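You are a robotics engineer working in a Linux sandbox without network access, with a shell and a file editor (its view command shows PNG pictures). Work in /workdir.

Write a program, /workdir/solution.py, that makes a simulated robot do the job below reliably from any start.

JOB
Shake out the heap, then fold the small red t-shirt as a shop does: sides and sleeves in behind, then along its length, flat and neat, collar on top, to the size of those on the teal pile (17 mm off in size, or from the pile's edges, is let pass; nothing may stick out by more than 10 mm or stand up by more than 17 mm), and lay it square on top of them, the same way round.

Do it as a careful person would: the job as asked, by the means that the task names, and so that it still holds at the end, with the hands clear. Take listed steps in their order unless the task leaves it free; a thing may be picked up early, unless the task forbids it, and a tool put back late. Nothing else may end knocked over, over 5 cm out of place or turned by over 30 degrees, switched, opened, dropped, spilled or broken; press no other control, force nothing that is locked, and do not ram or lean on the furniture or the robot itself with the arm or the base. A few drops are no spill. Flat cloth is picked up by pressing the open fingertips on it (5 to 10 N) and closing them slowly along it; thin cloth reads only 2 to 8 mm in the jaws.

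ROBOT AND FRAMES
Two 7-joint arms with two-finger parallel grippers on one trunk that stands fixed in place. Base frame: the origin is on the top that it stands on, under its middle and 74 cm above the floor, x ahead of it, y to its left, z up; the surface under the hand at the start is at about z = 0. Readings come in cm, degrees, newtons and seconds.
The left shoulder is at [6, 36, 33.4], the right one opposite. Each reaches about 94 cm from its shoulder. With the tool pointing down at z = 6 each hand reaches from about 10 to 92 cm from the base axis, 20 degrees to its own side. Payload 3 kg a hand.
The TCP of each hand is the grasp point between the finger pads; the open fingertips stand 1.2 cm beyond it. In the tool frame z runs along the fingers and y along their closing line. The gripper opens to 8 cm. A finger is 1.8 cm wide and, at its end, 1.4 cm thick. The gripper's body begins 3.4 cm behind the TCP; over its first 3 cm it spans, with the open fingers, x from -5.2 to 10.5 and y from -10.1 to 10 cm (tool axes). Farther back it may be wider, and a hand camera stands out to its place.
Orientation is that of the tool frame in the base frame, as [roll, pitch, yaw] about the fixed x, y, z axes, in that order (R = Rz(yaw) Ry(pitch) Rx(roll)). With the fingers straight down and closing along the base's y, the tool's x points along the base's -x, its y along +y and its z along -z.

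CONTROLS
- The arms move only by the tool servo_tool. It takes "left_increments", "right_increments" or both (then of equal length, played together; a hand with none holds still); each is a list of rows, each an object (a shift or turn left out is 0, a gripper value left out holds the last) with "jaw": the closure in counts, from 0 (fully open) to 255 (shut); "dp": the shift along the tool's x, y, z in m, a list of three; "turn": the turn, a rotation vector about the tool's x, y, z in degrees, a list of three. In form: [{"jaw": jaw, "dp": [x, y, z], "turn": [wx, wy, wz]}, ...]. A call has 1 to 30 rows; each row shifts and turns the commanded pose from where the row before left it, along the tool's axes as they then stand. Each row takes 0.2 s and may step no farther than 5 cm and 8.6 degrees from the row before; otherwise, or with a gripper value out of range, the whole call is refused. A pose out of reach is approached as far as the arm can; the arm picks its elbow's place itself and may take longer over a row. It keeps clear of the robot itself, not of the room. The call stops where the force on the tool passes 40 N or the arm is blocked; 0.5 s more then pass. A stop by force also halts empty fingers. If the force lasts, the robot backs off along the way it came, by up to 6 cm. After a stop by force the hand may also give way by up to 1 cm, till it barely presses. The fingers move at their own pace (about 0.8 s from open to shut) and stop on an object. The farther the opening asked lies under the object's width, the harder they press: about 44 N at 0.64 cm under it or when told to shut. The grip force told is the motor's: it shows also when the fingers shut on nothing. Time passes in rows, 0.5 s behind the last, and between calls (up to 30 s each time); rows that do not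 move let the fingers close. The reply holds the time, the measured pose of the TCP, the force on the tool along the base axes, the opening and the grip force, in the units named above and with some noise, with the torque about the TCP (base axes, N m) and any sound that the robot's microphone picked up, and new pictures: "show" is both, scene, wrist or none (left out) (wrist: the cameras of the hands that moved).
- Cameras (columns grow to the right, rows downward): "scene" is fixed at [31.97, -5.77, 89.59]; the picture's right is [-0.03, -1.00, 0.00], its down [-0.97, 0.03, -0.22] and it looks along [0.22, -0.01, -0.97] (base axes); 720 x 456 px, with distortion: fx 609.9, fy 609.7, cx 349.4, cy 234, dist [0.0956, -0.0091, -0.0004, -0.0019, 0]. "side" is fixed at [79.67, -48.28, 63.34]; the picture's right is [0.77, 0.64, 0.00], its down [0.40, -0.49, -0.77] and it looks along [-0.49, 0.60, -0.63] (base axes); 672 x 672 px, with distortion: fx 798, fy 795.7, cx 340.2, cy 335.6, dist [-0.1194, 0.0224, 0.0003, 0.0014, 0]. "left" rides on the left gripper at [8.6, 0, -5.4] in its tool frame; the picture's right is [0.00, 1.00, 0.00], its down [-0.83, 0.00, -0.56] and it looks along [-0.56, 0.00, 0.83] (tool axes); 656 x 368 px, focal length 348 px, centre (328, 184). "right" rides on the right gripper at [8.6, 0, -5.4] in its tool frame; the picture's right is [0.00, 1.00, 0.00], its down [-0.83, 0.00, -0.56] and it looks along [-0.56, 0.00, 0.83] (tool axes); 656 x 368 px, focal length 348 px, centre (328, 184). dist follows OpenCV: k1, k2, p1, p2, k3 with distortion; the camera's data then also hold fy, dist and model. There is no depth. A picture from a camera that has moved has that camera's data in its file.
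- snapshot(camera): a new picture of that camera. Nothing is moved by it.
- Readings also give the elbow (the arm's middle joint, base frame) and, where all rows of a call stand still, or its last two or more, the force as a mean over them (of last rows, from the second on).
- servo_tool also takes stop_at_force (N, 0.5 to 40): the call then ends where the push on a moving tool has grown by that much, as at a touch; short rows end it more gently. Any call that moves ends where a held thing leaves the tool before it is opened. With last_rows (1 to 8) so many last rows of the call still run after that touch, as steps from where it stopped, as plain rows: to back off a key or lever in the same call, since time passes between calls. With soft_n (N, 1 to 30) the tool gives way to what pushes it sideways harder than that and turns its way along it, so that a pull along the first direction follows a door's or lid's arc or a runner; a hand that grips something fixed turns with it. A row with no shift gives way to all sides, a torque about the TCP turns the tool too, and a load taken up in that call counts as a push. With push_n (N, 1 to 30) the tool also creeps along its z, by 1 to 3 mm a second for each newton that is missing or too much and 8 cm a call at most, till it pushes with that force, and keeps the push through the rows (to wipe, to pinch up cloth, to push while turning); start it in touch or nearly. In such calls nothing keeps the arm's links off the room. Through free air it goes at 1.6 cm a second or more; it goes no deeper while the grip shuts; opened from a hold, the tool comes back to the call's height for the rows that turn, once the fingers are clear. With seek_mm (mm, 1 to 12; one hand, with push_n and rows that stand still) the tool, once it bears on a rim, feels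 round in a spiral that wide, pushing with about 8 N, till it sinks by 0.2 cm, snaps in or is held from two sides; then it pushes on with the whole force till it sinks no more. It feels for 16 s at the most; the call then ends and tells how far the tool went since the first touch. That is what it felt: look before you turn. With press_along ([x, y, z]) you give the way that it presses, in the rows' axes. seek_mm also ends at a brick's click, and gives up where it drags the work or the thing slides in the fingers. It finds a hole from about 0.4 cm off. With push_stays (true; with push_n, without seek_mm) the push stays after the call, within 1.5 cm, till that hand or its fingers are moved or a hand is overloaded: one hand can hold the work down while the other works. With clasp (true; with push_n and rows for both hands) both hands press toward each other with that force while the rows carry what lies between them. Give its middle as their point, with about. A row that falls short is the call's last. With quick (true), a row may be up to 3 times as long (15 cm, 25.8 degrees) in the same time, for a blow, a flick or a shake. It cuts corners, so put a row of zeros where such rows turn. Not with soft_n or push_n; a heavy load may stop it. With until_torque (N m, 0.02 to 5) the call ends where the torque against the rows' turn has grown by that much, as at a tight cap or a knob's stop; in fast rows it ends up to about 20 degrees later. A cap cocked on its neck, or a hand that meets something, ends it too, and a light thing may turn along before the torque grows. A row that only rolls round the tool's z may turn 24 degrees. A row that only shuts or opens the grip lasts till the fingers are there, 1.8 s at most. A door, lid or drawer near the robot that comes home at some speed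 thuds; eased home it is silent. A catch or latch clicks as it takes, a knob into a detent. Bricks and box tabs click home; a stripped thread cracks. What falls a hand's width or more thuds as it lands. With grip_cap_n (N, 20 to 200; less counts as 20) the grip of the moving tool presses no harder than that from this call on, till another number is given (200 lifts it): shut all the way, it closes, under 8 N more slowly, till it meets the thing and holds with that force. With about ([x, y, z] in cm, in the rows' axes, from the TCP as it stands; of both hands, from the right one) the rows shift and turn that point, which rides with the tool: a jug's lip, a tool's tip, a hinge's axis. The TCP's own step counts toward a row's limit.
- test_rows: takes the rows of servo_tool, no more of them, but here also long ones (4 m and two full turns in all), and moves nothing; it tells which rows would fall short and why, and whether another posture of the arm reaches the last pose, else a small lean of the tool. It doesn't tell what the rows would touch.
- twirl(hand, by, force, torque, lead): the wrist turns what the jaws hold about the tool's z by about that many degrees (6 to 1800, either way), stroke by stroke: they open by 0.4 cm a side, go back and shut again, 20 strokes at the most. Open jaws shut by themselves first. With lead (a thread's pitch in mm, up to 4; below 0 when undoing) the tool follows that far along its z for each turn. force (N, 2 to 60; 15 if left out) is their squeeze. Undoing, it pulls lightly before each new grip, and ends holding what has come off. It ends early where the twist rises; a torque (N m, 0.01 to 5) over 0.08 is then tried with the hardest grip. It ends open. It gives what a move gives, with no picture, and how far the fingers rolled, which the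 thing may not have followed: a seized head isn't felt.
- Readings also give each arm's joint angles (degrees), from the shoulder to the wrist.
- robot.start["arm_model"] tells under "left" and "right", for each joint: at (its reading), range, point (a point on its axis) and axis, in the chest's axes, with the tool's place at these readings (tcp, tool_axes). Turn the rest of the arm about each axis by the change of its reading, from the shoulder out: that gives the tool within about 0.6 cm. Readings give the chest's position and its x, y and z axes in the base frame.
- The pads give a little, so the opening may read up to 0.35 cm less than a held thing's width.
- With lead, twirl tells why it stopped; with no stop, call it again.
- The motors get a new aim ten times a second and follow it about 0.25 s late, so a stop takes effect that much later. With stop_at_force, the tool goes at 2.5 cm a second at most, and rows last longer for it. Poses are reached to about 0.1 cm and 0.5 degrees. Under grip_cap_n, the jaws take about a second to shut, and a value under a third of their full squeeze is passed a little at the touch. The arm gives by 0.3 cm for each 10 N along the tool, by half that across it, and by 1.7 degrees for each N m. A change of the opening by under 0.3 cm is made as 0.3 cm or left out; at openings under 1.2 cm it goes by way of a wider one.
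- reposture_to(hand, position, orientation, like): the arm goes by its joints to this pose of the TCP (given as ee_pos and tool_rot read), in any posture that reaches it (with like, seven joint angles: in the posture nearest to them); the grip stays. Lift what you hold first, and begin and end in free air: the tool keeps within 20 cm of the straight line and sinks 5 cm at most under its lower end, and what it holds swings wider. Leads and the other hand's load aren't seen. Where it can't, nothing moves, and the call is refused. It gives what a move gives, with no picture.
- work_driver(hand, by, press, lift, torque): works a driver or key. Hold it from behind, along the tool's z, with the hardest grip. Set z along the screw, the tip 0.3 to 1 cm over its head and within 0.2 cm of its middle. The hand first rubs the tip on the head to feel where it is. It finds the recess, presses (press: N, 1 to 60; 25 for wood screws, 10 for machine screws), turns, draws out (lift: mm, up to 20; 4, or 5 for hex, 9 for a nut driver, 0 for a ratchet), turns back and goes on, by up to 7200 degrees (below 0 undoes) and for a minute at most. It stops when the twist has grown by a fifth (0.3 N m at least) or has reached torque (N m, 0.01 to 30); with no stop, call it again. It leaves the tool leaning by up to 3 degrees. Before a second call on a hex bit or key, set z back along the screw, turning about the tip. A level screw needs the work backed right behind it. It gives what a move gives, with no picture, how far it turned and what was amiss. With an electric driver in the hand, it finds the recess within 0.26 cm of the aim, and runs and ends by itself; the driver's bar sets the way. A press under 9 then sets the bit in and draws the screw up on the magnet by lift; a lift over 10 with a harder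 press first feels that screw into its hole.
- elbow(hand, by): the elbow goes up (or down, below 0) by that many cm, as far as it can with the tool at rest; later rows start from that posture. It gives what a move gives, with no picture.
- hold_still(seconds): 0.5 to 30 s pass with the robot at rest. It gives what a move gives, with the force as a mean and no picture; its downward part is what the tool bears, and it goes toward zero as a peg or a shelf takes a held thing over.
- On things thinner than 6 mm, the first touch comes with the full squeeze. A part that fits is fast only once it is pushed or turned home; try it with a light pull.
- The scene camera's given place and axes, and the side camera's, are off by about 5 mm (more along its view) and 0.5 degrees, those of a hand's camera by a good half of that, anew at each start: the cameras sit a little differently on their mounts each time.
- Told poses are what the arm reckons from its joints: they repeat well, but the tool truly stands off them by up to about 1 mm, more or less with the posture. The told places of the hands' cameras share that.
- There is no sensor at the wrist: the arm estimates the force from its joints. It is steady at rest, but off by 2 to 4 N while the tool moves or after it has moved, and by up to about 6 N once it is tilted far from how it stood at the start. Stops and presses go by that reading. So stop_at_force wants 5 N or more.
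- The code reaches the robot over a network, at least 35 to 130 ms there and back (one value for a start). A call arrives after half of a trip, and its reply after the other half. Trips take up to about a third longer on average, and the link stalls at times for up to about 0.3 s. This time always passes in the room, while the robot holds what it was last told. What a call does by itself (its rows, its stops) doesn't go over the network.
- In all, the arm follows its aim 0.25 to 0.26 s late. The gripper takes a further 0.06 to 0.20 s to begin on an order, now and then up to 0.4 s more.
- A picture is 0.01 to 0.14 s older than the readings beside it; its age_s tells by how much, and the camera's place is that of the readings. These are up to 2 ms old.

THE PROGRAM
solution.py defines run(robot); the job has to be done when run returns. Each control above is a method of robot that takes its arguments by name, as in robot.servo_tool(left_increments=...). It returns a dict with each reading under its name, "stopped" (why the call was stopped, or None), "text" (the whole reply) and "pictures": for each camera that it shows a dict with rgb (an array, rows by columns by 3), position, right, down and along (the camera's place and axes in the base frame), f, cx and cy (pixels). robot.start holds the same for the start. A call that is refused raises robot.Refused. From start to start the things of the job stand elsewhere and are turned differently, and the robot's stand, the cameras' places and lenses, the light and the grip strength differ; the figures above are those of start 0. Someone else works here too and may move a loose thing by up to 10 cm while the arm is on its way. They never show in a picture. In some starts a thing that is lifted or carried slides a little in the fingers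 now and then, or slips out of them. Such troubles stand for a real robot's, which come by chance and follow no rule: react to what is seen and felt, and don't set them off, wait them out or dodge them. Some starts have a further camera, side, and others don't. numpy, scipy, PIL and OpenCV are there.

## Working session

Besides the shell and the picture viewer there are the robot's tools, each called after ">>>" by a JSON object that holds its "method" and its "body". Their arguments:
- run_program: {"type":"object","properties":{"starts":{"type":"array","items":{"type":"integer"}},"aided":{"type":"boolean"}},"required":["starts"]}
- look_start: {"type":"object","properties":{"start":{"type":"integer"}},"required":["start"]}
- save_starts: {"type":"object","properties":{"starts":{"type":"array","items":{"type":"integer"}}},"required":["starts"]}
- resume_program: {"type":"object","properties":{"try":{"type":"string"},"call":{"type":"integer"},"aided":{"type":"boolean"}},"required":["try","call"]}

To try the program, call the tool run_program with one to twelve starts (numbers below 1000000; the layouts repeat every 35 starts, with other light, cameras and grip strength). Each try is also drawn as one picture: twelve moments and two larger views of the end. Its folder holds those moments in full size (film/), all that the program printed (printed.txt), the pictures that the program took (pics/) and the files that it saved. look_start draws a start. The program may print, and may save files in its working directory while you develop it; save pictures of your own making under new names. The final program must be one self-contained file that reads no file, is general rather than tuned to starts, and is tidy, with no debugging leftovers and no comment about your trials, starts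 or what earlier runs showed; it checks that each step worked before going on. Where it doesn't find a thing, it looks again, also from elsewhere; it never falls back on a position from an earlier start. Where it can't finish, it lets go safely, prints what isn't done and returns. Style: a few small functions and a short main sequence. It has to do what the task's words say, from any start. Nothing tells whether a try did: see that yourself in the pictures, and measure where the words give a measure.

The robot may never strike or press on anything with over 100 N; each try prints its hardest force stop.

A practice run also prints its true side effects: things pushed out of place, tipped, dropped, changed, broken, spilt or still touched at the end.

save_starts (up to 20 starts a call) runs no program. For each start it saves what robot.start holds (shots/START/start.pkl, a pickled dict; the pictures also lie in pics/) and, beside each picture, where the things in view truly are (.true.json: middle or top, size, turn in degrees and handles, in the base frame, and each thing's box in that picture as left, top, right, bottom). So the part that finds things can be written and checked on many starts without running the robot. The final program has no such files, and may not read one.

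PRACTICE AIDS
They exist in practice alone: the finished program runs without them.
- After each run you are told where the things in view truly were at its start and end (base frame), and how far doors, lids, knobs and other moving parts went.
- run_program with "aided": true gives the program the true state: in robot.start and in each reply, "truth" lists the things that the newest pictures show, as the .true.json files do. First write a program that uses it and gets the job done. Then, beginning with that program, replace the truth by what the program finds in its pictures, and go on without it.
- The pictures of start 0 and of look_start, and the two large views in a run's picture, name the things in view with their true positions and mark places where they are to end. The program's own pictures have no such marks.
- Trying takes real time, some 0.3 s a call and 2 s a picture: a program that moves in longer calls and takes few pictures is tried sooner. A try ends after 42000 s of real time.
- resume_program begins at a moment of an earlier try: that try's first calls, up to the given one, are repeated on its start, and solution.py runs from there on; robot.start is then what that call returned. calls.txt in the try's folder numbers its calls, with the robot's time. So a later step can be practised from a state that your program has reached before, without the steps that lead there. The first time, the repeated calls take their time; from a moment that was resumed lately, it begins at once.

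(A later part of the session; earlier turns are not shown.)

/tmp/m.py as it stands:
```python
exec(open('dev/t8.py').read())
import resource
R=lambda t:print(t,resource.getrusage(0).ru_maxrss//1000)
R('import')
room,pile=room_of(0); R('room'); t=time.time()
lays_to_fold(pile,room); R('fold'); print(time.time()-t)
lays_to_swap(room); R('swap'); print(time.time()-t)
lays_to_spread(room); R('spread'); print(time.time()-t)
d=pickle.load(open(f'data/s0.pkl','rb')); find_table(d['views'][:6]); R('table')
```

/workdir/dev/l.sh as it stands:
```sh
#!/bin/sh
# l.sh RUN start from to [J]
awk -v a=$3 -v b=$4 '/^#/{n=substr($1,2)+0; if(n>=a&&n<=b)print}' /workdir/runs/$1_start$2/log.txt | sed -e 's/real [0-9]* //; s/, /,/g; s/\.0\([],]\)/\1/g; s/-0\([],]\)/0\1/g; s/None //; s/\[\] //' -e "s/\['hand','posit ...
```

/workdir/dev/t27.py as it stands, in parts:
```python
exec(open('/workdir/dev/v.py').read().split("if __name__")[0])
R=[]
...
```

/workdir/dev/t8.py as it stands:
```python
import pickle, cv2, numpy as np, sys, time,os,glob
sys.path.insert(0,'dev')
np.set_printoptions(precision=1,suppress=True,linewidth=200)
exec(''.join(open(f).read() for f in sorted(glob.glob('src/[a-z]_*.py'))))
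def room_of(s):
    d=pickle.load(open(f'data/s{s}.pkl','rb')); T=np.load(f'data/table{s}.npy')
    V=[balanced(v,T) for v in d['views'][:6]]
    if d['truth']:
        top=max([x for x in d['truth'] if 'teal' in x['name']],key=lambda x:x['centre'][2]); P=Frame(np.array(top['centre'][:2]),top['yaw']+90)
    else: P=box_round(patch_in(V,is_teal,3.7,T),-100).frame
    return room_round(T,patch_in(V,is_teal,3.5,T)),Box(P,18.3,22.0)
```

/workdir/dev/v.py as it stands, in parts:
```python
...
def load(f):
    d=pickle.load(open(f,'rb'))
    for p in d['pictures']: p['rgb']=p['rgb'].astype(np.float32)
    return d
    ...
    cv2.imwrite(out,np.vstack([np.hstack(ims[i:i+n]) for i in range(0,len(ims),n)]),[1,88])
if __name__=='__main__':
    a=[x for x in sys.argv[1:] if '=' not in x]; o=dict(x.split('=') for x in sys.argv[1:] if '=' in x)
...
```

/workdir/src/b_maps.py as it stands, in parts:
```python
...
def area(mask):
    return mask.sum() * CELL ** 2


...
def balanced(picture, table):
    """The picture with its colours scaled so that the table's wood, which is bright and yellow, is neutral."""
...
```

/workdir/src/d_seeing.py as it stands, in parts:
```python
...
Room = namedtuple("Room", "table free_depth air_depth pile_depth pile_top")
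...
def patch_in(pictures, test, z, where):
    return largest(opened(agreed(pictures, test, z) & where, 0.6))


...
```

View /workdir/viz/a.jpg

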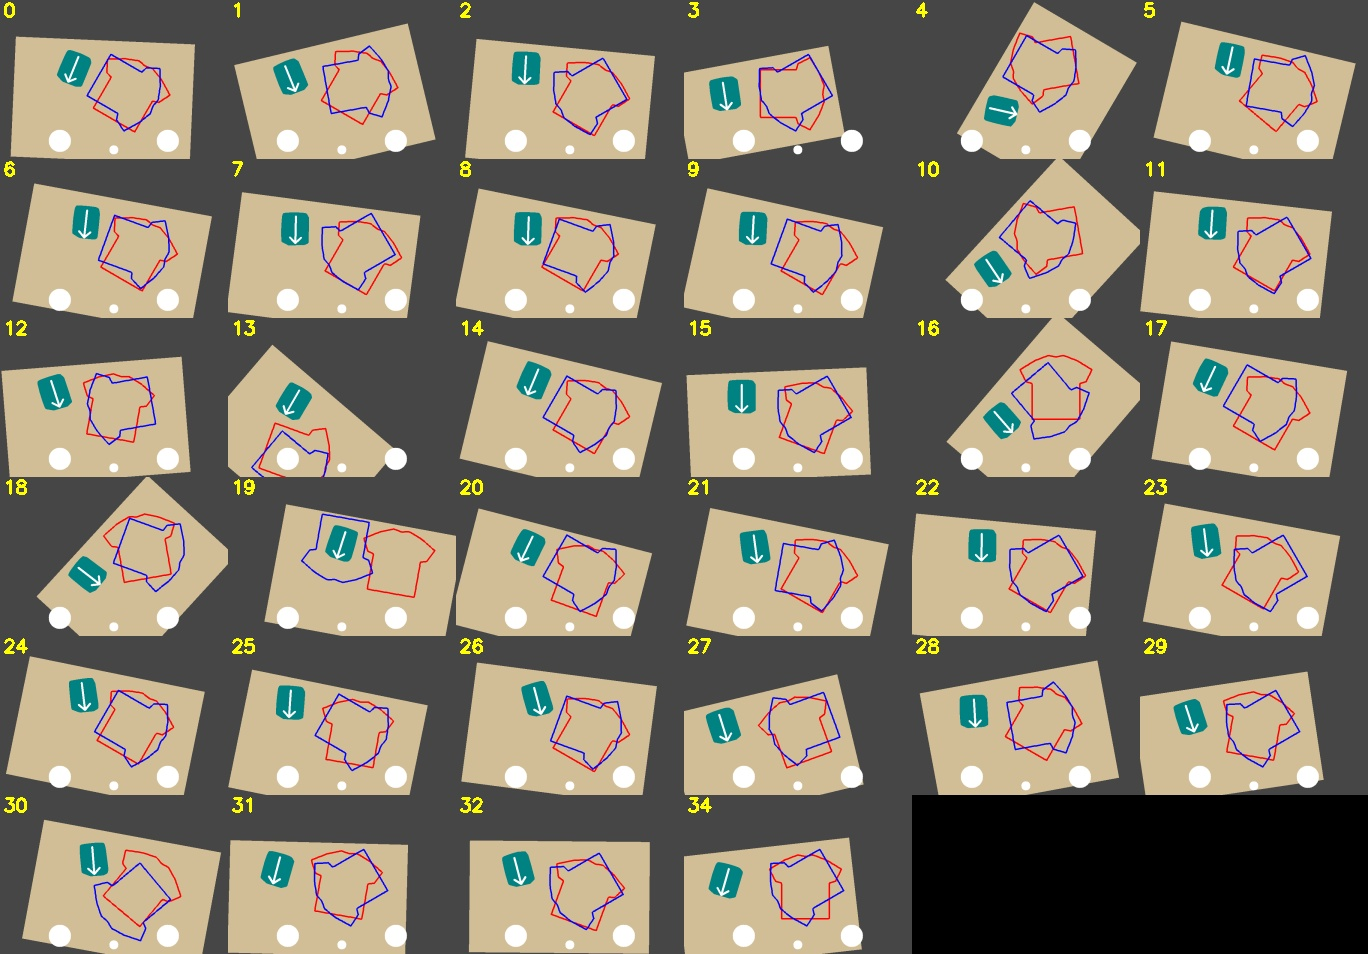

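```bash
cd /workdir; sh dev/l.sh 029 117 222 229; ls runs/029_start117/pics | sed -n 1,400p | tr '\n' ' ' | cut -c1-600; cat dev/w.py
```

```text
#222 clk 504.0 l [52.8,48.5,9.2,-71.4,-0.2,-0.2] F[0.3,0.7,0.2] g2.02 r [48,-36,32,44.9,0.1,0.1] F[-1.9,0.5,-0.9] g0.94 30 servo
#223 clk 507.6 l [41.4,44.8,9.2,-71.4,-0.1,0] F[-0.1,-0.4,0.5] g2.02 r [48,-36,32,44.9,0.1,0.1] F[-1.2,1.6,0.6] g0.94 15 servo
#224 clk 508.9 l [42.5,40.9,18,-71.4,-0.1,0.1] F[-0.5,0.3,0.2] g2.02 r [49.1,-39.9,32,44.9,0,0.1] F[-1.3,0.9,0.4] g0.94 3 servo
#225 clk 509.8 l [42.5,40.9,17.9,-71.4,-0.2,-0.1] F[-0.6,0.4,0.4] g2.02 r [48,-36.1,32,44.9,0.1,-0.1] F[-1.6,0.2,0.6] g0.94 repos
#226 clk 512.7 l [45.5,37.7,37.6,18.5,-7.7,-2.7] F[-0.5,-1.1,0.2] g2.02 r [48,-36.1,32,44.9,0.1,0.1] F[-1.9,0,0.3] g0.94 repos
#228 clk 517.8 l [55.7,41.1,37.6,-161.4,7.8,2.6] F[-1.5,-1.6,0.3] g2.02 r [48,-36.1,32,44.9,0.1,0.1] F[-1.9,0.2,0.2] g0.94 repos
000_left.json 000_left.png 000_right.json 000_right.png 000_scene.json 000_scene.png 000_side.json 000_side.png 003_left.json 003_left.png 004_right.json 004_right.png 008_left.json 008_left.png 009_right.json 009_right.png 013_left.json 013_left.png 014_right.json 014_right.png 018_left.json 018_left.png 021_left.json 021_left.png 025_left.json 025_left.png 026_right.json 026_right.png 030_left.json 030_left.png 031_right.json 031_right.png 034_left.json 034_left.png 035_right.json 035_right.png 051_left.json 051_left.png 052_right.json 052_right.png 055_left.json 055_left.png 056_right.json 
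"""w.py RUN_startS [first last] : sheet of the program's pictures"""
import cv2,numpy as np,sys,glob
fs=sorted(glob.glob(f'/workdir/runs/{sys.argv[1]}/pics/*.png'))[int(sys.argv[2]):int(sys.argv[3]) or None]
ims=[cv2.putText(cv2.resize(cv2.imread(f),(656,368))[:,140:516].copy(),f.split('/')[-1],(4,16),0,0.5,(255,0,0),1) for f in fs]
ims+=[ims[0]*0]*(-len(ims)%4)
cv2.imwrite('/workdir/viz/b.jpg',np.vstack([np.hstack(ims[i:i+4]) for i in range(0,len(ims),4)]))
```

```bash
cd /workdir; python -c "
import cv2,numpy as np
cv2.imwrite('viz/b.jpg',np.hstack([cv2.imread('runs/029_start117/pics/%s_left.png'%k) for k in ('227','229')]))"
```

```text
[ WARN:0@0.007] global loadsave.cpp:275 findDecoder imread_('runs/029_start117/pics/227_left.png'): can't open/read file: check file path/integrity
[ WARN:0@0.007] global loadsave.cpp:275 findDecoder imread_('runs/029_start117/pics/229_left.png'): can't open/read file: check file path/integrity
Traceback (most recent call last):
  File "<string>", line 3, in <module>
    cv2.imwrite('viz/b.jpg',np.hstack([cv2.imread('runs/029_start117/pics/%s_left.png'%k) for k in ('227','229')]))
    ~~~~~~~~~~~^^^^^^^^^^^^^^^^^^^^^^^^^^^^^^^^^^^^^^^^^^^^^^^^^^^^^^^^^^^^^^^^^^^^^^^^^^^^^^^^^^^^^^^^^^^^^^^^^^^^
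cv2.error: OpenCV(4.12.0) :-1: error: (-5:Bad argument) in function 'imwrite'
> Overload resolution failed:
>  - img data type = object is not supported
>  - Expected Ptr<cv::UMat> for argument 'img'
```

View /workdir/viz/b.jpg

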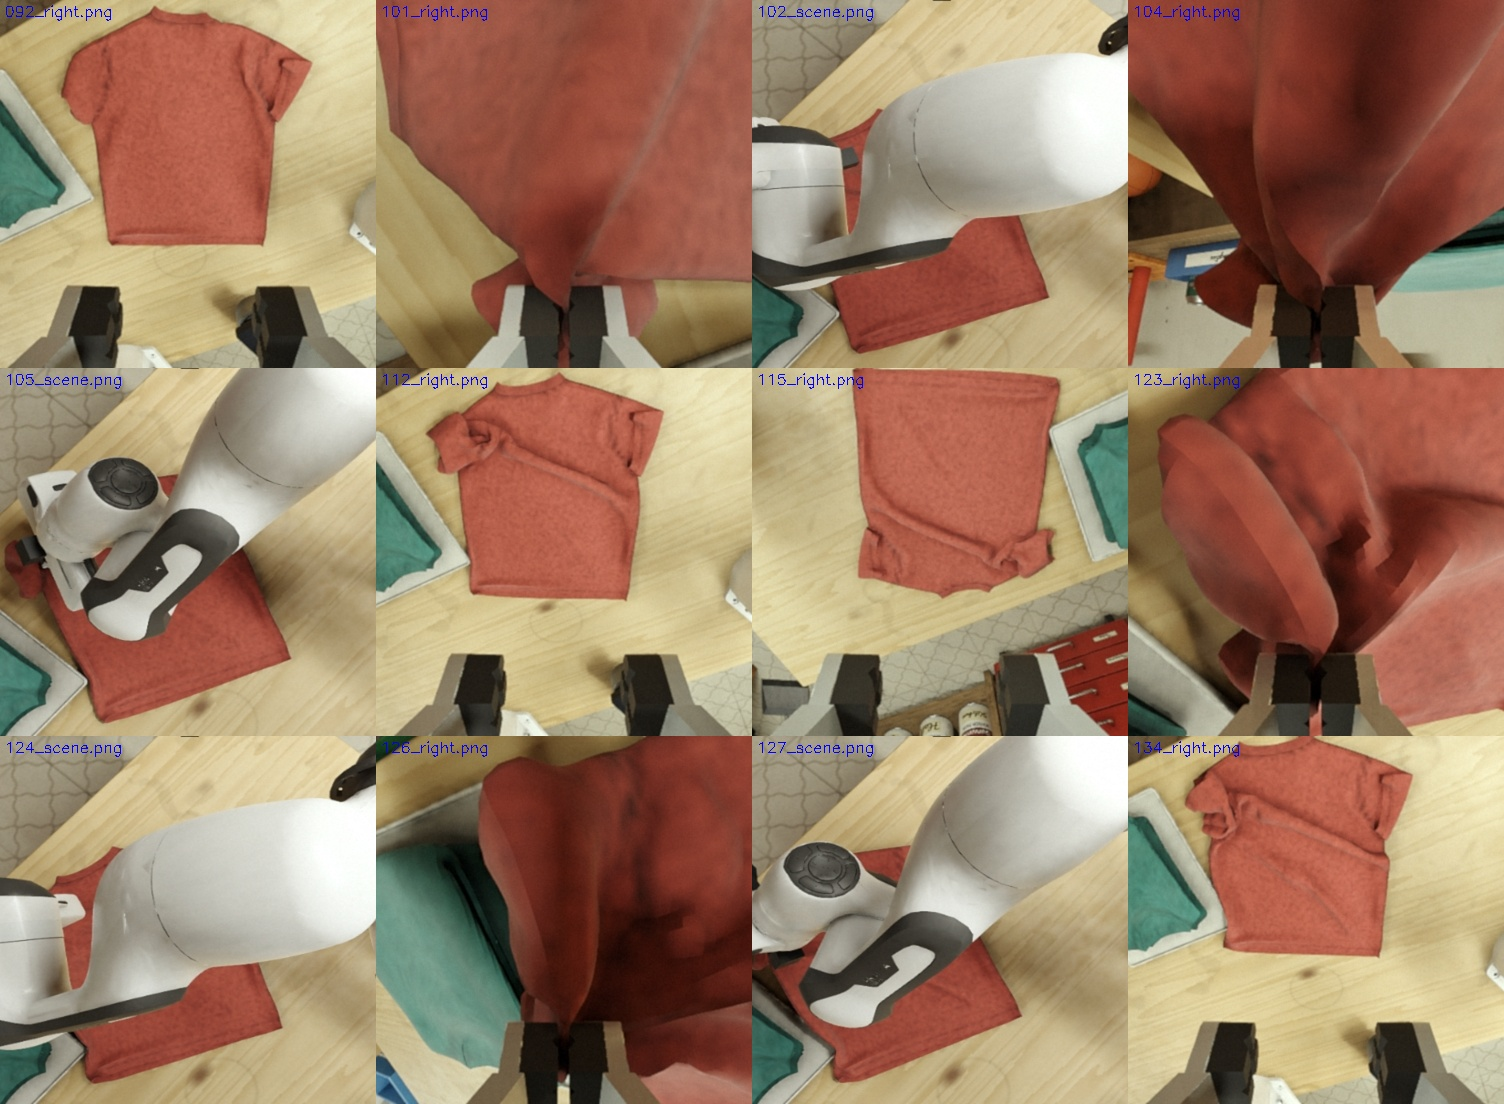

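```bash
cd /workdir; python - <<'E'
import json,glob,numpy as np,cv2
fs=[f for f in sorted(glob.glob('runs/029_start117/pics/*_left.json'))]
o=[]
for f in fs:
    d=json.load(open(f)); p=np.array(d.get('position',d.get('position_cm',[0,0,0])))
    if abs(p[2]-45.3)<1 and p[1]>30: print(f,p); o.append(f[:-4]+'png')
cv2.imwrite('viz/b.jpg',np.hstack([cv2.imread(f) for f in o[:2]]))
E
```

```text
runs/029_start117/pics/021_left.json [52.67 58.26 45.87]
runs/029_start117/pics/233_left.json [52.58 58.36 45.91]
runs/029_start117/pics/266_left.json [38.24 35.31 45.43]
runs/029_start117/pics/268_left.json [62.91 43.49 45.34]
runs/029_start117/pics/288_left.json [52.66 58.26 45.88]
```

View /workdir/viz/b.jpg

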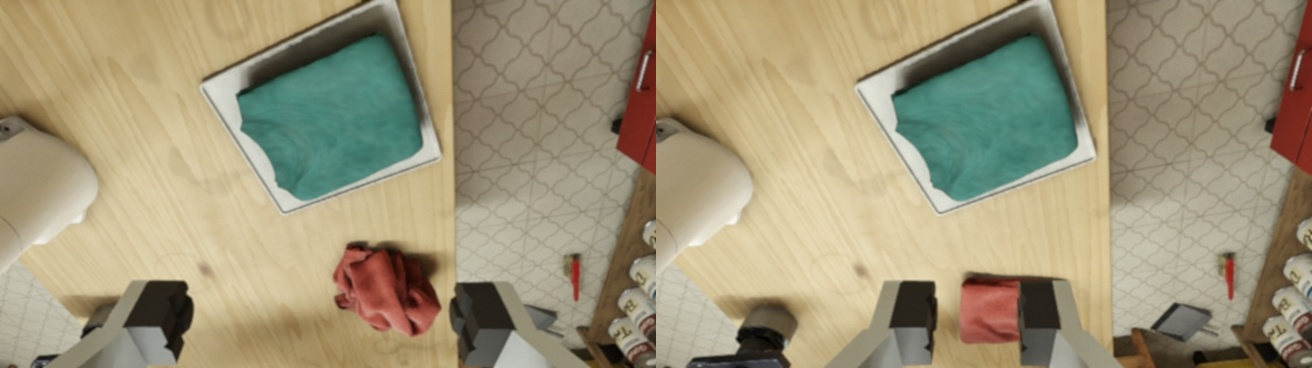

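```bash
cd /workdir; python - <<'E'
exec(open('/workdir/dev/v.py').read().split("if __name__")[0])
import json
room=Room(*pickle.load(open('runs/029_start117/room.pkl','rb'))['room'])
P=[]
for k in (266,268):
    d=json.load(open(f'runs/029_start117/pics/{k}_left.json')); p={k:np.array(v) for k,v in d.items() if k in('position','right','down','along','f','cx','cy')}
    p['rgb']=cv2.imread(f'runs/029_start117/pics/{k}_left.png')[:,:,::-1]; P.append(p)
B=[balanced(p,room.table) for p in P]
print([area(patch_in([b],is_red,5.4,room.table)) for b in B],area(patch_in(B,is_red,5.4,room.table)))
cv2.imwrite('viz/b.jpg',np.hstack([p['rgb'][:,:,::-1] for p in P]))
E
grep -n "NOTE" runs/029_start117/log.txt | sed -n 14,20p | cut -c1-300
```

```text
[np.float64(15.280000000000003), np.float64(0.0)] 15.280000000000003
180:NOTE pinched 207 z [1.52 1.65] tilt [10 0] [[-1.9 16.7 0.4] [2 16.5 0.4] [-0.7 4.1 1.4] [1.6 9.9 1.6] [0.7 17.5 0.2]]
183:NOTE over 211 z [29.27 29.15] tilt [32 0] [[-4.7 1.1 11.1] [2.4 0.5 11.6] [-0.7 -0.6 22.7] [0.2 1.1 16.1] [1.1 -2.5 8.8]]
185:NOTE put 214 z [7.35 7.5] tilt [10 31] [[-7.3 -14.3 5.1] [2.4 -13.1 6] [-1.1 -5.8 6.6] [-0.6 -9 5.9] [0 -19.1 4.7]]
199:NOTE setback 229 the red shirt is not in view top 
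220:NOTE survey 260 [2.49 25.01] top 5.2
241:NOTE survey 285 [1.94 28.29] top 4.3
242:NOTE hem 285 [[-2.6 2.15] 1 0 None [[20 2.5] -10]] top 
```

View /workdir/viz/b.jpg

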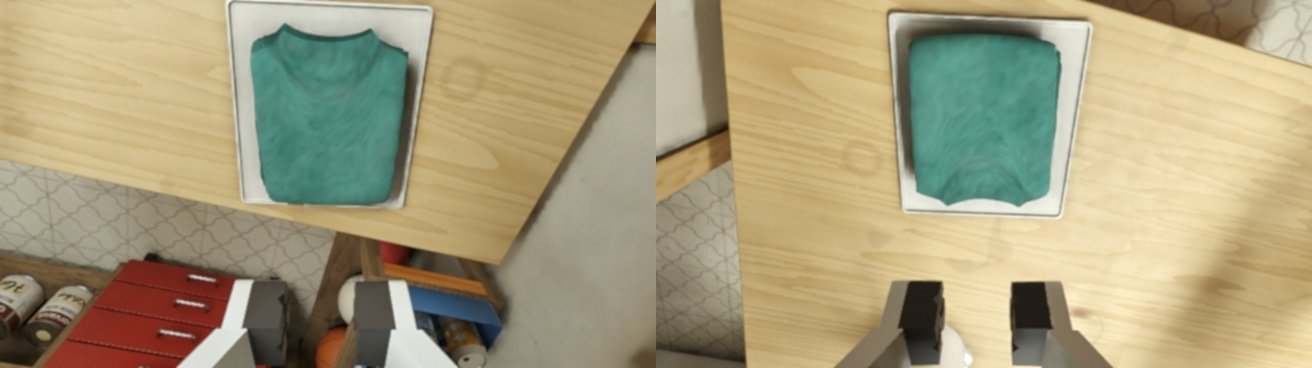

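```bash
cd /workdir; sh dev/l.sh 029 117 200 221; sed -n '/^ *21[3-6]/p' runs/029_start117/calls.txt | cut -c1-200
```

```text
#200 clk 451.0 l [43.4,9.4,17.2,-101.5,-2,-9.7] F[-1.4,-0.7,0.5] g2.46 r [48,-36,32,45,-0.3,0] F[-0.6,0.4,1.1] g2.39 repos
#201 clk 452.8 l [43.4,9.4,17.2,-101.5,-2,-9.7] F[-1.5,-0.6,0.1] g2.46 r [39.3,-10.4,17.2,78.6,-0.1,-0.1] F[-1.7,0,0.3] g2.39 repos
#202 clk 454.2 l [42.6,5.5,2.2,-101.5,-2.1,-9.6] F[-0.5,0.1,0.7] g4.47 r [40.2,-6.5,2.3,78.5,0.2,0] F[-0.1,1.7,0.6] g4.49 4 servo
#203 clk 456.9 l [42.6,5.3,0.8,-101.5,-1.6,-9.7] F[-0.8,-0.2,6.7] g4.47 r [40.3,-6.4,0.9,78.5,0.5,0] F[-1,-0.2,5.4] g4.49 ['push_n'] 10 servo
#204 clk 459.5 l [44.7,4.7,0.9,-101.5,-1.8,-9.6] F[-3.1,-1.7,7.9] g0.87 r [42.3,-6.8,0.9,78.5,0.1,0.3] F[-1.3,2,5.2] g0.88 10 servo
#205 clk 460.3 l [44.7,4.8,1.5,-101.4,-1.9,-9.5] F[0.3,-1.6,0.6] g0.83 r [42.4,-6.9,1.7,78.4,-0.1,0.2] F[-2.3,-0.4,0.8] g0.85 1 servo
#208 clk 464.2 l [55.3,2.7,27.1,-101.6,-4.2,-19.9] F[-1.2,-0.3,-2] g0.81 r [52.9,-9,27.1,78.5,0.1,-0.1] F[-0.3,1.1,-0.1] g0.85 15 servo
#209 clk 469.6 l [35.8,40.6,29.3,-71.6,-9.5,-30.5] F[0.7,-0.7,-0.9] g0.8 r [39.6,29.5,29.2,108.3,0,0.1] F[-1.5,0.5,0.1] g0.84 23 servo
#212 clk 474.9 l [55.9,47.3,7.3,-71.6,3.1,-9.6] F[-0.2,-0.6,0.4] g0.8 r [59.4,35.9,7.5,108.6,24.4,19.8] F[-0.8,-2,2.4] g0.83 22 servo
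#215 clk 476.5 l [56.4,47.5,7.4,-71.6,3,-9.6] F[0.1,-0.7,0.4] g1.05 r [59.5,35.9,7.5,108.8,24.8,19.6] F[-0.5,-0.9,-0.1] g0.97 9 servo
#216 clk 478.1 l [55.2,43.6,17.9,-71.6,3,-9.6] F[0.3,-0.3,0.5] g1.05 r [58.4,32,18,108.8,24.9,19.6] F[-1.8,-1.7,-2.7] g0.97 3 servo
#217 clk 481.1 l [55.3,43.6,17.9,-71.6,3,-9.6] F[0.2,-0.2,0.9] g1.01 r [48,-36,32,44.8,0.1,0.1] F[1.7,-0.2,1.7] g0.94 repos
#218 clk 482.7 l [46.4,29.5,24.2,-71.4,0,0.1] F[-1.4,-1,1.1] g1.01 r [48,-36,32,44.9,0.1,0.1] F[1.3,0,1.1] g0.94 repos
#219 clk 484.1 l [46.5,29.6,9.2,-71.4,-0.2,0] F[-0.7,0.1,0.9] g2.02 r [48,-36,32,44.9,0.1,0.1] F[0.4,0.1,1.3] g0.94 4 servo
#220 clk 490.8 l [60.4,38.4,9.2,-71.8,0.3,-0.1] F[-1.2,-0.3,0.4] g2.02 r [48,-36,32,44.9,0.1,0.1] F[-0.8,-1.5,-0.2] g0.94 30 servo
#221 clk 497.4 l [42.7,40.9,9.2,-71.4,0.2,0.1] F[-0.4,0.1,-0.6] g2.02 r [48,-36,32,44.9,0.1,0.1] F[-1.5,1.4,-0.7] g0.94 30 servo
213 475.1 s snapshot
214 475.2 s snapshot
215 476.5 s servo_tool
216 478.1 s servo_tool
```

```bash
cd /workdir; sh dev/l.sh 029 117 27 100 | grep -v repos | cut -c1-190; python dev/m.py 029 117/0,1,2,3,4 109/0,1 134/0,1 110/0,1 111/0; cat dev/m.py
```

```text
#32 clk 68.8 l [51.5,13.9,3,-46.6,-0.3,-0.1] F[-0.3,0.2,0.3] g3.5 r [65.9,-1,3.1,133.6,0.1,0.1] F[1.5,0.1,2.3] g3.53 4 servo
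#33 clk 72.1 l [51.6,13.9,0.7,-46.6,-0.2,-0.3] F[-1.4,0.6,5] g3.5 r [65.8,-1.1,1.2,133.6,0.1,0.1] F[-0.4,1.3,0.6] g3.53 ['push_n'] 13 servo
#34 clk 75.7 l [51.7,13.9,0.6,-47,0.3,-0.6] F[-1.1,0.9,4.2] g0.34 r [66,-1.1,1.2,133.5,0,0.1] F[0.1,1,2.2] g0.0 10 servo
#35 clk 76.5 l [51.7,13.9,1.5,-46.9,0.1,-0.4] F[-0.4,0.3,-0.2] g0.34 r [66,-1.1,2.2,133.5,0.1,0.1] F[-0.5,-0.6,1.6] g0.0 1 servo
#36 clk 88.9 l [51.4,13.9,9.5,-46.4,0.2,-0.5] F[0.2,-1,-0.4] g2.44 r [65.6,-1.1,10.2,133.5,0.1,0.1] F[0,-0.4,1.4] g2.39 9 servo
#37 clk 90.3 l [47.9,12,18,-46.4,0.2,-0.5] F[0.8,0,-0.2] g2.44 r [62.2,-3,18,133.5,0.1,0.1] F[-0.5,1.4,2.2] g2.39 3 servo
#52 clk 111.6 l [52.3,14.3,3,-47.1,0.1,-0.1] F[-1.6,-0.1,0.6] g3.54 r [66,-0.4,3,133.3,0,0.3] F[-2.3,0.5,3.1] g3.5 4 servo
#53 clk 114.8 l [52.3,14.2,0.7,-47.2,0.1,-0.1] F[-0.5,0.4,4.3] g3.54 r [66.1,-0.4,1.2,133.3,0,0.3] F[-0.2,-0.8,3.3] g3.5 ['push_n'] 13 servo
#54 clk 119.4 l [52.4,14.2,0.7,-47.3,0.4,0.1] F[-1,-0.3,5.2] g0.34 r [66.1,-0.4,1.3,133.3,0,0.3] F[-0.4,-0.3,2.9] g0.0 10 servo
#55 clk 120.4 l [52.4,14.3,1.6,-47.3,0.3,0.1] F[-1,-0.7,0] g0.34 r [66.2,-0.4,2.2,133.3,0.1,0.4] F[0.3,0.7,1.7] g0.0 1 servo
#56 clk 128.6 l [52.1,14.3,9.5,-46.9,0.2,0.1] F[-0.4,1.2,-0.3] g2.45 r [65.9,-0.4,10.2,133.3,0,0.3] F[-0.3,-0.5,0.9] g2.39 9 servo
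#57 clk 129.8 l [48.6,12.4,18,-46.9,0.3,0.1] F[0.4,1,-0.2] g2.45 r [62.3,-2.2,17.9,133.3,0.1,0.4] F[-0.3,0.4,0.6] g2.39 3 servo
#72 clk 150.4 l [52.2,14.2,3,-70.5,0,0.1] F[-0.6,-0.1,0.5] g3.56 r [58.7,-4.4,3,109.1,-0.1,0] F[-1.7,-0.9,1.7] g3.5 4 servo
#73 clk 153.6 l [52.3,14.2,0.3,-70.5,0.2,0] F[-0.9,0.4,7.3] g3.56 r [58.7,-4.5,1.1,109.1,0,0] F[-0.7,-1.1,1.9] g3.5 ['push_n'] 13 servo
#74 clk 162.1 l [52.4,14.2,0.3,-70.6,0.3,0] F[-1.3,0.5,6.9] g0.64 r [58.9,-4.5,1.2,109.1,0,0] F[0.2,0,0.3] g0.0 10 servo
#75 clk 163.4 l [52.4,14.2,0.9,-70.6,0.2,0.1] F[-0.5,-0.2,-0.5] g0.43 r [58.9,-4.5,2,109.1,0,0] F[-0.9,-0.8,1.9] g0.0 1 servo
#76 clk 166.4 l [52.2,14.2,9,-70.6,0.2,0.1] F[0.2,-0.2,-0.7] g2.37 r [58.6,-4.4,10.1,109.1,0,0] F[-0.6,0.6,2.3] g2.39 9 servo
#77 clk 167.6 l [48.6,12.4,18,-70.6,0.3,0.1] F[0.1,0,0] g2.37 r [55,-6.3,18,109.1,0.1,0] F[-0.2,0.4,0.3] g2.39 3 servo
#92 clk 188.5 l [53,14.7,3,-48.9,-0.1,0] F[-0.3,0.6,1.7] g3.47 r [66.2,-0.2,3,131.3,0,0] F[-0.1,1,-0.3] g3.5 4 servo
#93 clk 191.8 l [53.1,14.7,0.7,-48.9,0,-0.1] F[-0.6,0.8,4.7] g3.47 r [66.2,-0.3,0.4,131.3,-0.1,-0.1] F[-1.6,-0.2,4.7] g3.51 ['push_n'] 13 servo
#94 clk 200.1 l [53.2,14.6,0.7,-48.8,0.1,-0.1] F[-0.5,-0.5,3.5] g0.62 r [66.4,-0.2,0.4,131.3,0.4,0.3] F[-1.6,0.7,4.9] g0.21 10 servo
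#95 clk 201.4 l [53.2,14.7,1.6,-48.9,0.1,-0.1] F[-1,0.2,0.4] g0.41 r [66.4,-0.3,1.2,131.3,0.4,0.3] F[-0.7,1.5,1.4] g0.21 1 servo
#96 clk 203.9 l [43.5,9.6,40,-48.4,0,0] F[-0.1,0.7,0.5] g0.41 r [56.9,-5.3,40.1,131.2,-0.2,-0.2] F[-0.5,1.5,0.8] g0.21 9 servo
#97 clk 206.3 l [48.7,2.4,47,-70,0.1,0.4] F[-1.1,-0.3,0.4] g0.41 r [55.4,-16.4,47,109.9,-0.1,0.2] F[0.1,0.7,2.5] g0.21 5 servo
#98 clk 211.3 l [45.4,11.4,47,-69.9,-0.1,-0.3] F[0.8,-2.9,-0.7] g0.41 r [58.6,-25.3,47,109.9,-0.1,0.3] F[-0.7,3.5,-0.2] g0.21 stopped in row 22 (right hand): the force on the tool change ['s
#99 clk 213.9 l [45.5,11,47,-70.2,-0.2,-0.2] F[0.2,-0.7,0.6] g0.41 r [58.5,-24.9,47,110,-0.1,-0.1] F[-1.4,2.5,0.4] g0.21 ['quick'] 8 servo
#100 clk 219.5 l [25.7,3.6,0.9,-69.9,0.1,-0.1] F[1.2,0,1.4] g0.41 r [38.6,-32,1,109.9,0.3,-0.1] F[-1.4,3.1,1.3] g0.2 21 servo
"""m.py RUN start/look ... : top views in base frame"""
exec(open('/workdir/dev/v.py').read().split("if __name__")[0])
a=[x for x in sys.argv[1:] if '=' not in x]; o=dict(x.split('=') for x in sys.argv[1:] if '=' in x); ims=[]
for s in a[1:]:
    st,ks=s.split('/')
    for k in ks.split(','):
        d=load(f'/workdir/runs/{a[0]}_start{st}/look{int(k):02d}.pkl'); fr=d.get('frame'); d['frame']=(np.zeros(2),0); S=float(o.get('S',4)); u=eval(o.get('u','(-50,35)')); v=eval(o.get('v','(0,80)'))
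        im=top(d,S,u,v,float(o.get('z',0.3)),int(o['w']) if 'w' in o else None); r=Room(*pickle.load(open(f'/workdir/runs/{a[0]}_start{st}/room.pkl','rb'))['room'])
        xy=np.stack(np.meshgrid(np.arange(u[1],u[0],-1/S),np.arange(v[1],v[0],-1/S))[::-1],-1); im[np.abs(lookup(r.free_depth,xy))<0.15]=(255,0,0)
        cv2.putText(im,f"{st}/{k} {d['tag']} "+('%.0f,%.0f,%.0f'%(*fr[0],fr[1]) if fr else ''),(3,14),0,0.5,(0,0,0),1); ims.append(im)
sheet(ims,int(o.get('n',4)))
```

View /workdir/viz/a.jpg

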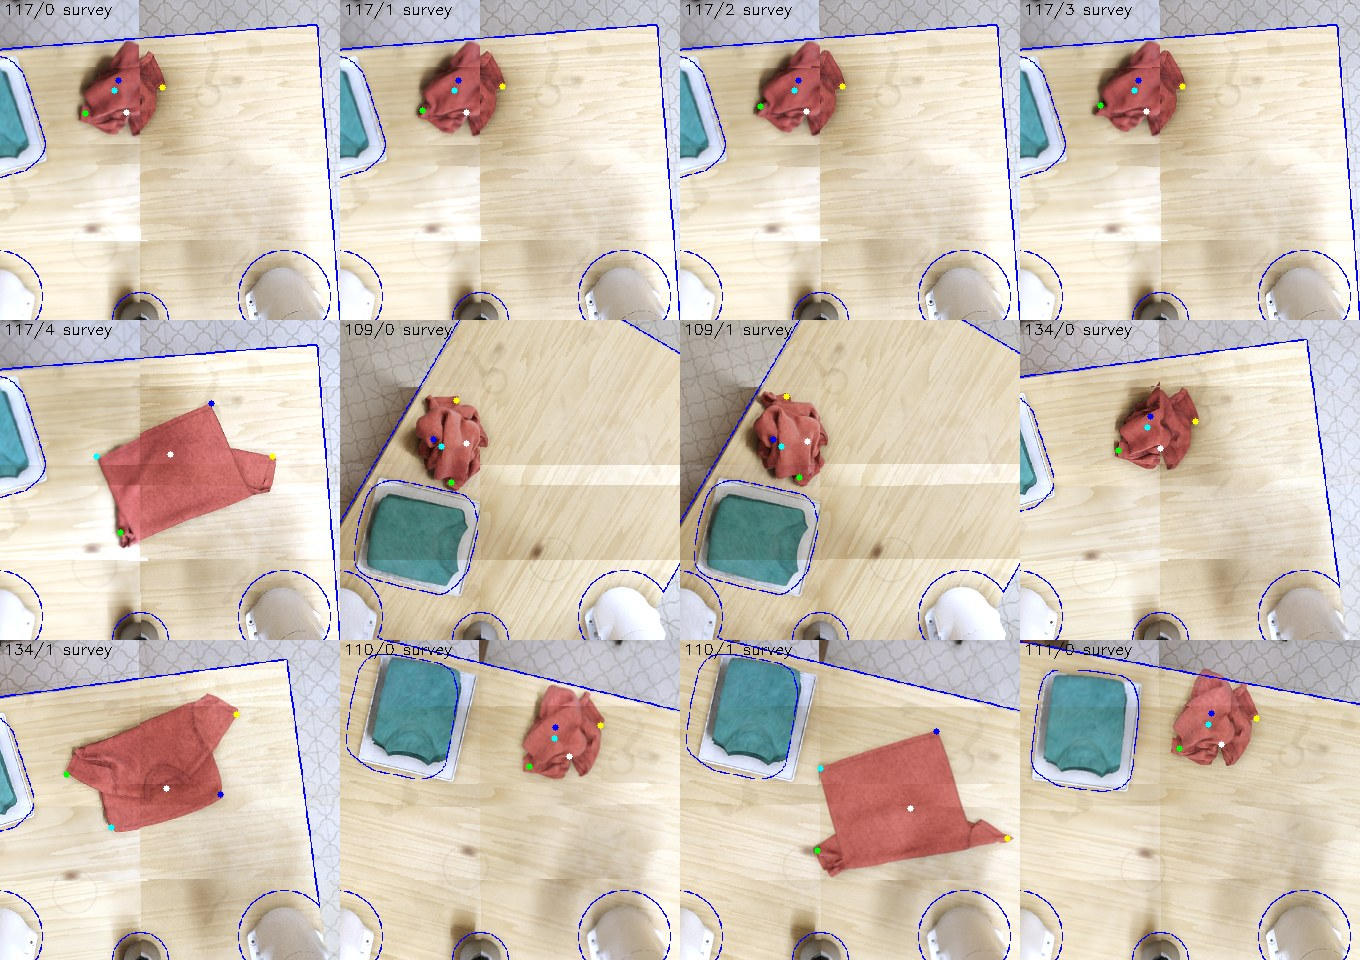

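```bash
cd /workdir; grep "LOOK.* pile" runs/029_start136/log.txt | cut -c1-900; python dev/v.py 029 107 112 114 136 tags=pile S=13 u=-14,14 v=-15,16 z=5.6 nomark=1; cp viz/a.jpg viz/c.jpg;  python dev/v.py 029 107 112 114 136 tags=length S=13 u=-14,14 v=15,46 z=1.2 nomark=1 n=5; python -c "
import cv2,numpy as np
a=cv2.imread('viz/a.jpg');c=cv2.imread('viz/c.jpg');w=c.shape[1]//4
cv2.imwrite('viz/a.jpg',np.vstack([np.hstack([a[:,:w],a[:,2*w:]]),c]))"
```

```text
LOOK 8 pile call 162 {'name': 'small red t-shirt', 'centre': [50.8, 43.2, 5.7], 'corners': [[37.7, 36.4, 3.9], [57.8, 32.3, 5.6], [63.0, 48.5, 6.0], [43.2, 55.1, 5.0]], 'top_z': 7.5, 'own_corners': [[40.5, 41.6, 4.9], [44.9, 50.8, 4.9], [46.0, 41.5, 6.2], [46.6, 47.5, 5.6]], 'lies_open': 0.31, 'neck': [38.5, 45.3, 4.0]}
```

View /workdir/viz/a.jpg

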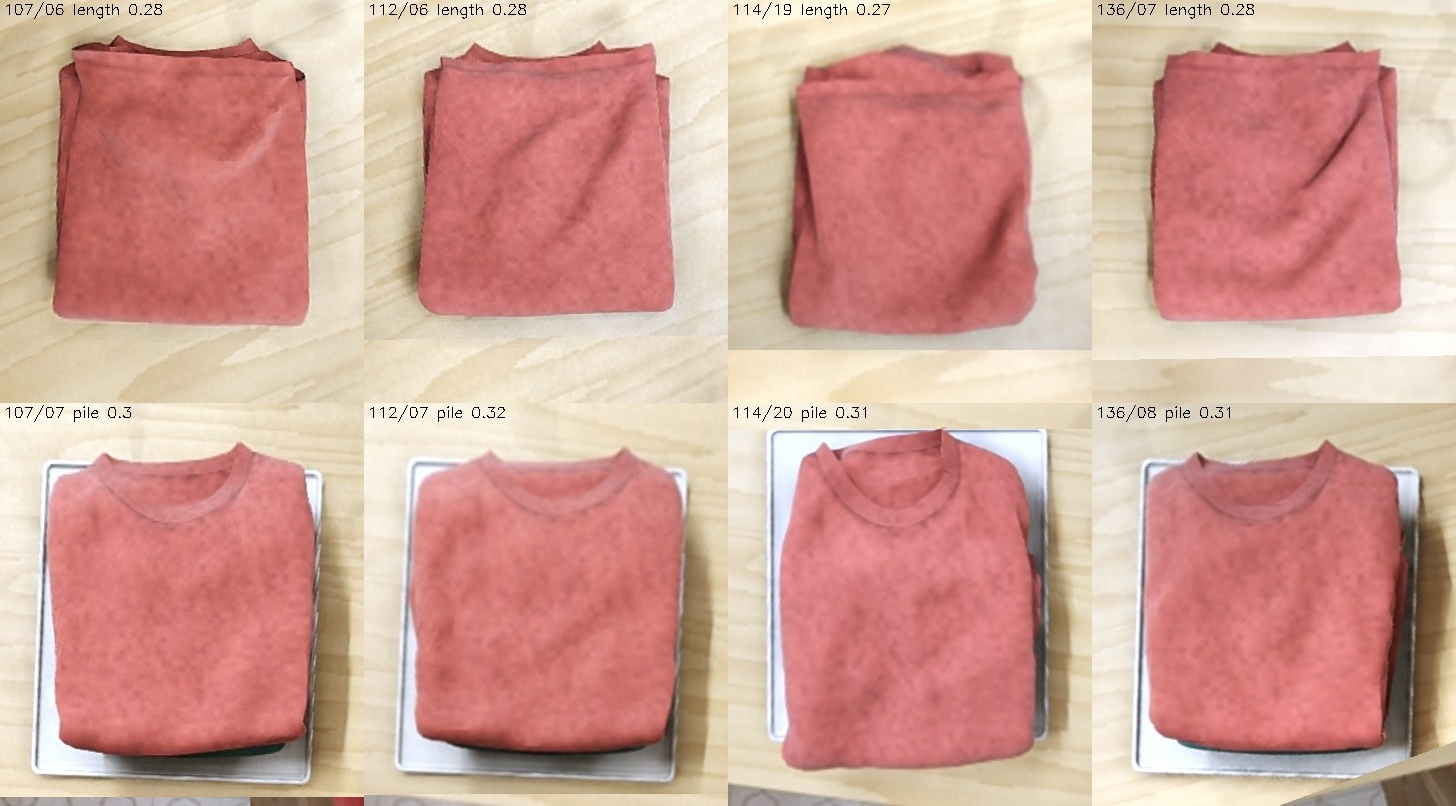

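```bash
cd /workdir; sh dev/l.sh 029 120 127 133 J | cut -c1-250; sh dev/l.sh 029 107 128 141 J | cut -c1-250; sh dev/l.sh 029 134 277 286 J | cut -c1-250; python -c "
import pickle
d=pickle.load(open('shots/0/start.pkl','rb'));print([j['range'] for j in d['arm_model']['left']['joints']] if 'joints' in d['arm_model']['left'] else d['arm_model']['left'])"
```

```text
#127 clk 296.4 l [26.1,10.7,16,-120.5,-9.8,0.2] F[2.1,0.6,-0.1] g2.48 r [48,-36,32,45.2,0.1,0.1] F[1.8,-0.8,0.4] g2.45 repos J [15,-22,38,163,30,46,-94] [0,-22,0,142,0,60,-45] E [-1,33,65] [2,-36,66]
#128 clk 298.2 l [26.1,10.7,16,-120.6,-9.9,0.3] F[2.1,0.6,-0.2] g2.48 r [14.8,-8.1,16,59.3,-7,-12] F[2.9,-0.8,1.3] g2.45 repos J [15,-22,38,163,29,45,-94] [36,-24,39,164,22,52,-5] E [-1,33,65] [-3,-36,65]
#129 clk 302.6 l [20.5,3.8,1,-120.1,-5.2,-8.6] F[1.1,0.9,1.7] g3.56 r [13.3,-8.2,1,59.9,-6.8,-12.2] F[1.7,-0.4,1.1] g3.56 4 servo J [164,-44,-125,153,-94,25,4] [38,16,28,163,-20,18,27] E [32,37,53] [16,-23,62]
#130 clk 304.6 l [20.6,3.7,0.6,-120.3,-5.1,-8.7] F[0.4,0.8,5.6] g3.56 r [13.3,-8.2,0.6,59.9,-6.5,-12.1] F[2.5,-0.1,6.3] g3.56 ['push_n'] 7 servo J [164,-45,-126,153,-95,25,5] [40,17,26,163,-22,17,28] E [32,37,52] [16,-23,62]
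#131 clk 307.2 l [22,2.8,0.6,-120.2,-5.2,-8.9] F[-1.3,1.4,4] g0.29 r [14.8,-9.1,0.6,59.9,-6.7,-11.8] F[0.2,0.4,8.1] g0.22 10 servo J [156,-55,-120,151,-97,36,0] [38,16,25,164,-23,16,26] E [35,41,48] [16,-24,62]
#132 clk 308.1 l [22.1,2.7,1.4,-120.2,-5.1,-8.8] F[1.1,0.3,0] g0.29 r [14.8,-9.2,1.4,60,-6.8,-11.9] F[3.1,0.4,0.5] g0.22 1 servo J [154,-56,-118,152,-95,38,-1] [35,14,29,165,-19,18,23] E [35,42,48] [16,-24,62]
#133 clk 313.3 l [45.5,-11,12.2,-120.4,-0.8,-1.5] F[0.1,0.2,1.4] g0.29 r [39.5,-23.9,11.6,59.1,-0.2,0] F[1.7,-0.3,1.7] g0.22 30 servo J [164,-87,-91,108,-86,86,-29] [5,-7,16,164,5,23,-43] E [39,37,35] [10,-33,66]
#128 clk 293.4 l [39.8,-7.5,2.2,-118.3,-2.3,-4.4] F[-1,1.2,-0.3] g4.49 r [34.2,-18.1,2.2,61.6,-0.1,0] F[-0.2,1.4,-0.6] g4.52 4 servo J [58,31,-6,126,20,22,-83] [7,15,14,162,-45,5,4] E [19,16,56] [22,-32,62]
#129 clk 296.0 l [39.8,-7.7,0.9,-118.2,-2,-4.6] F[-2.4,2.7,7] g4.47 r [34.2,-18.1,0.9,61.5,0.1,-0.2] F[-0.5,1.2,5.2] g4.51 ['push_n'] 10 servo J [58,33,-5,125,20,20,-83] [14,18,6,160,-51,3,9] E [19,16,55] [23,-31,61]
#130 clk 298.6 l [41.7,-8.8,1,-118.1,-2.3,-4.8] F[-0.4,1.6,6.4] g0.75 r [36.1,-19.1,0.9,62,0.2,-0.1] F[-1.5,2.3,6.3] g0.72 10 servo J [57,35,-5,121,20,23,-83] [9,19,9,159,-49,4,4] E [20,15,54] [23,-32,61]
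#131 clk 299.3 l [41.7,-8.7,1.5,-118.1,-2.4,-4.6] F[0.6,-0.4,0.9] g0.65 r [36.1,-19.2,1.6,62,0.1,0] F[0.7,0.9,-0.6] g0.72 1 servo J [57,34,-5,121,19,23,-83] [6,17,12,160,-46,5,1] E [20,16,55] [23,-33,61]
#134 clk 303.0 l [51.2,-13.9,27,-118.4,-18.9,-5.7] F[0,1.1,-0.7] g0.42 r [45.6,-24.2,27,61.4,0,-0.1] F[0.1,1.1,-1.4] g0.72 15 servo J [44,31,-2,81,18,79,-81] [-18,-24,34,147,16,54,-57] E [23,20,56] [1,-30,65]
#135 clk 311.0 l [41.5,36.1,29.1,-92,-1.1,-32.1] F[-0.1,-1,-3.4] g0.42 r [41,24.3,29.2,87.9,-0.2,0.2] F[-0.5,1,-0.8] g0.72 29 servo J [-125,66,113,152,-28,67,-72] [23,38,50,82,-29,73,-12] E [-4,63,49] [25,-21,55]
#138 clk 316.6 l [62.2,35.5,7.4,-91.9,-0.7,-9.9] F[0.4,-1.3,0] g0.42 r [62,23.8,7.6,88.2,0.8,19.9] F[-1.9,1,0.3] g0.72 21 servo J [-62,50,60,120,-50,45,-64] [19,71,44,62,-36,46,-33] E [25,56,50] [34,-20,38]
#141 clk 319.8 l [63.7,35.4,15.3,-92,-0.6,-10.1] F[-0.7,0.4,-1.6] g3.02 r [63.6,23.6,15.6,88.1,0.9,19.9] F[-0.4,0.6,0.3] g3.02 9 servo J [-67,46,70,118,-43,52,-67] [19,66,46,59,-33,53,-34] E [23,56,53] [34,-20,41]
#277 clk 617.8 l [27.9,-3.6,17.1,23.4,13.1,5.5] F[1.1,0.6,-1.2] g2.43 r [47.4,-28.7,32,44.9,-0.2,-0.1] F[1.8,1.1,0.1] g2.4 repos J [39,-2,25,146,-22,38,106] [10,-22,0,142,0,60,-35] E [9,29,65] [2,-37,66]
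#278 clk 621.5 l [28,-3.6,17.1,23.5,13,5.5] F[1.3,0.7,-1.3] g2.43 r [47,4.6,17.2,203.5,-9.2,-4.2] F[0.2,-1,-1] g2.4 repos J [39,-2,25,146,-22,37,106] [42,20,2,112,3,57,-162] E [9,29,65] [20,-23,60]
#279 clk 624.6 l [35.2,-5.6,2.2,23.4,13.1,5.5] F[-1.2,1.9,1.8] g4.53 r [46.8,-0.5,2.1,203.5,-9.3,-3.6] F[0.5,2,-1.1] g4.5 4 servo J [92,32,-31,135,6,16,83] [39,33,1,120,4,37,-167] E [9,13,56] [25,-21,56]
#280 clk 627.3 l [35.4,-5.4,1,23.4,12.9,5.6] F[-0.1,0.9,4.6] g4.53 r [46.7,-0.5,0.9,203.5,-9.2,-3.2] F[0.7,-0.7,6.8] g4.5 ['push_n'] 10 servo J [90,34,-29,134,7,15,82] [39,34,2,120,4,35,-167] E [10,12,56] [25,-20,55]
#281 clk 629.9 l [34.7,-3.4,1.1,23.6,13,5.3] F[2.4,-0.6,5] g0.84 r [45.9,1.4,0.9,203.5,-8.8,-3.5] F[1.4,-1.6,6.5] g0.81 10 servo J [91,32,-30,139,7,12,82] [41,35,2,118,4,35,-164] E [10,13,56] [25,-20,54]
#282 clk 630.7 l [34.5,-3.3,1.8,23.5,12.8,5.6] F[0.9,0.9,-1.5] g0.81 r [45.7,1.4,1.5,203.5,-9,-3.7] F[-1.1,0.7,-0.8] g0.78 1 servo J [92,31,-31,139,6,13,82] [40,34,2,119,4,36,-164] E [9,14,57] [25,-20,55]
#285 clk 633.6 l [31,5.5,14.7,23.3,30.7,13.6] F[2.2,0.5,-0.9] g0.81 r [41.6,10.6,16.4,203.4,-0.2,0.1] F[-0.9,1,-2.6] g0.75 16 servo J [164,36,-92,160,6,24,88] [52,18,1,119,0,43,-151] E [-9,23,59] [17,-22,61]
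#286 clk 635.2 l [40.7,-2.5,14,23.4,30.6,13.8] F[-0.9,3.2,0] g0.81 r [51.4,2.5,14.1,203.4,-0.3,-0.1] F[0.2,0.6,-0.6] g0.75 5 servo J [129,38,-70,138,4,26,83] [42,22,-1,117,1,41,-164] E [-2,14,57] [21,-23,60]
{'at': [15.19, -1.22, 6.1, 130.42, 0.19, 50.83, 21.22], 'range': [[-164.0, 164.0], [-99.0, 99.0], [-164.0, 164.0], [6.0, 174.0], [-164.0, 164.0], [-33.0, 179.0], [-209.0, 119.0]], 'point': [[6.0, 36.0, 0.0], [6.0, 36.0, 0.0], [5.35, 36.18, 31.6], [13.03, 33.18, 31.77], [45.63, 20.52, 13.89], [45.63, 20.52, 13.89], [53.83, 17.34, 3.19]], 'axis': [[0.0, 0.0, -1.0], [0.2621, 0.965, 0.0], [0.0206, -0.0056, -0.9998], [0.3631, 0.9317, 0.0023], [-0.7225, 0.28, 0.6321], [0.3612, 0.9325, -0.0002], [0.0006, 0.0, 1.0]], 'slides': [False, False, False, False, False, False, False], 'tcp': [53.82, 17.34, -6.81], 'tool_axes': [[-1.0, -0.0008, 0.0006], [-0.0008, 1.0, 0.0], [-0.0006, 0.0, -1.0]]}
```

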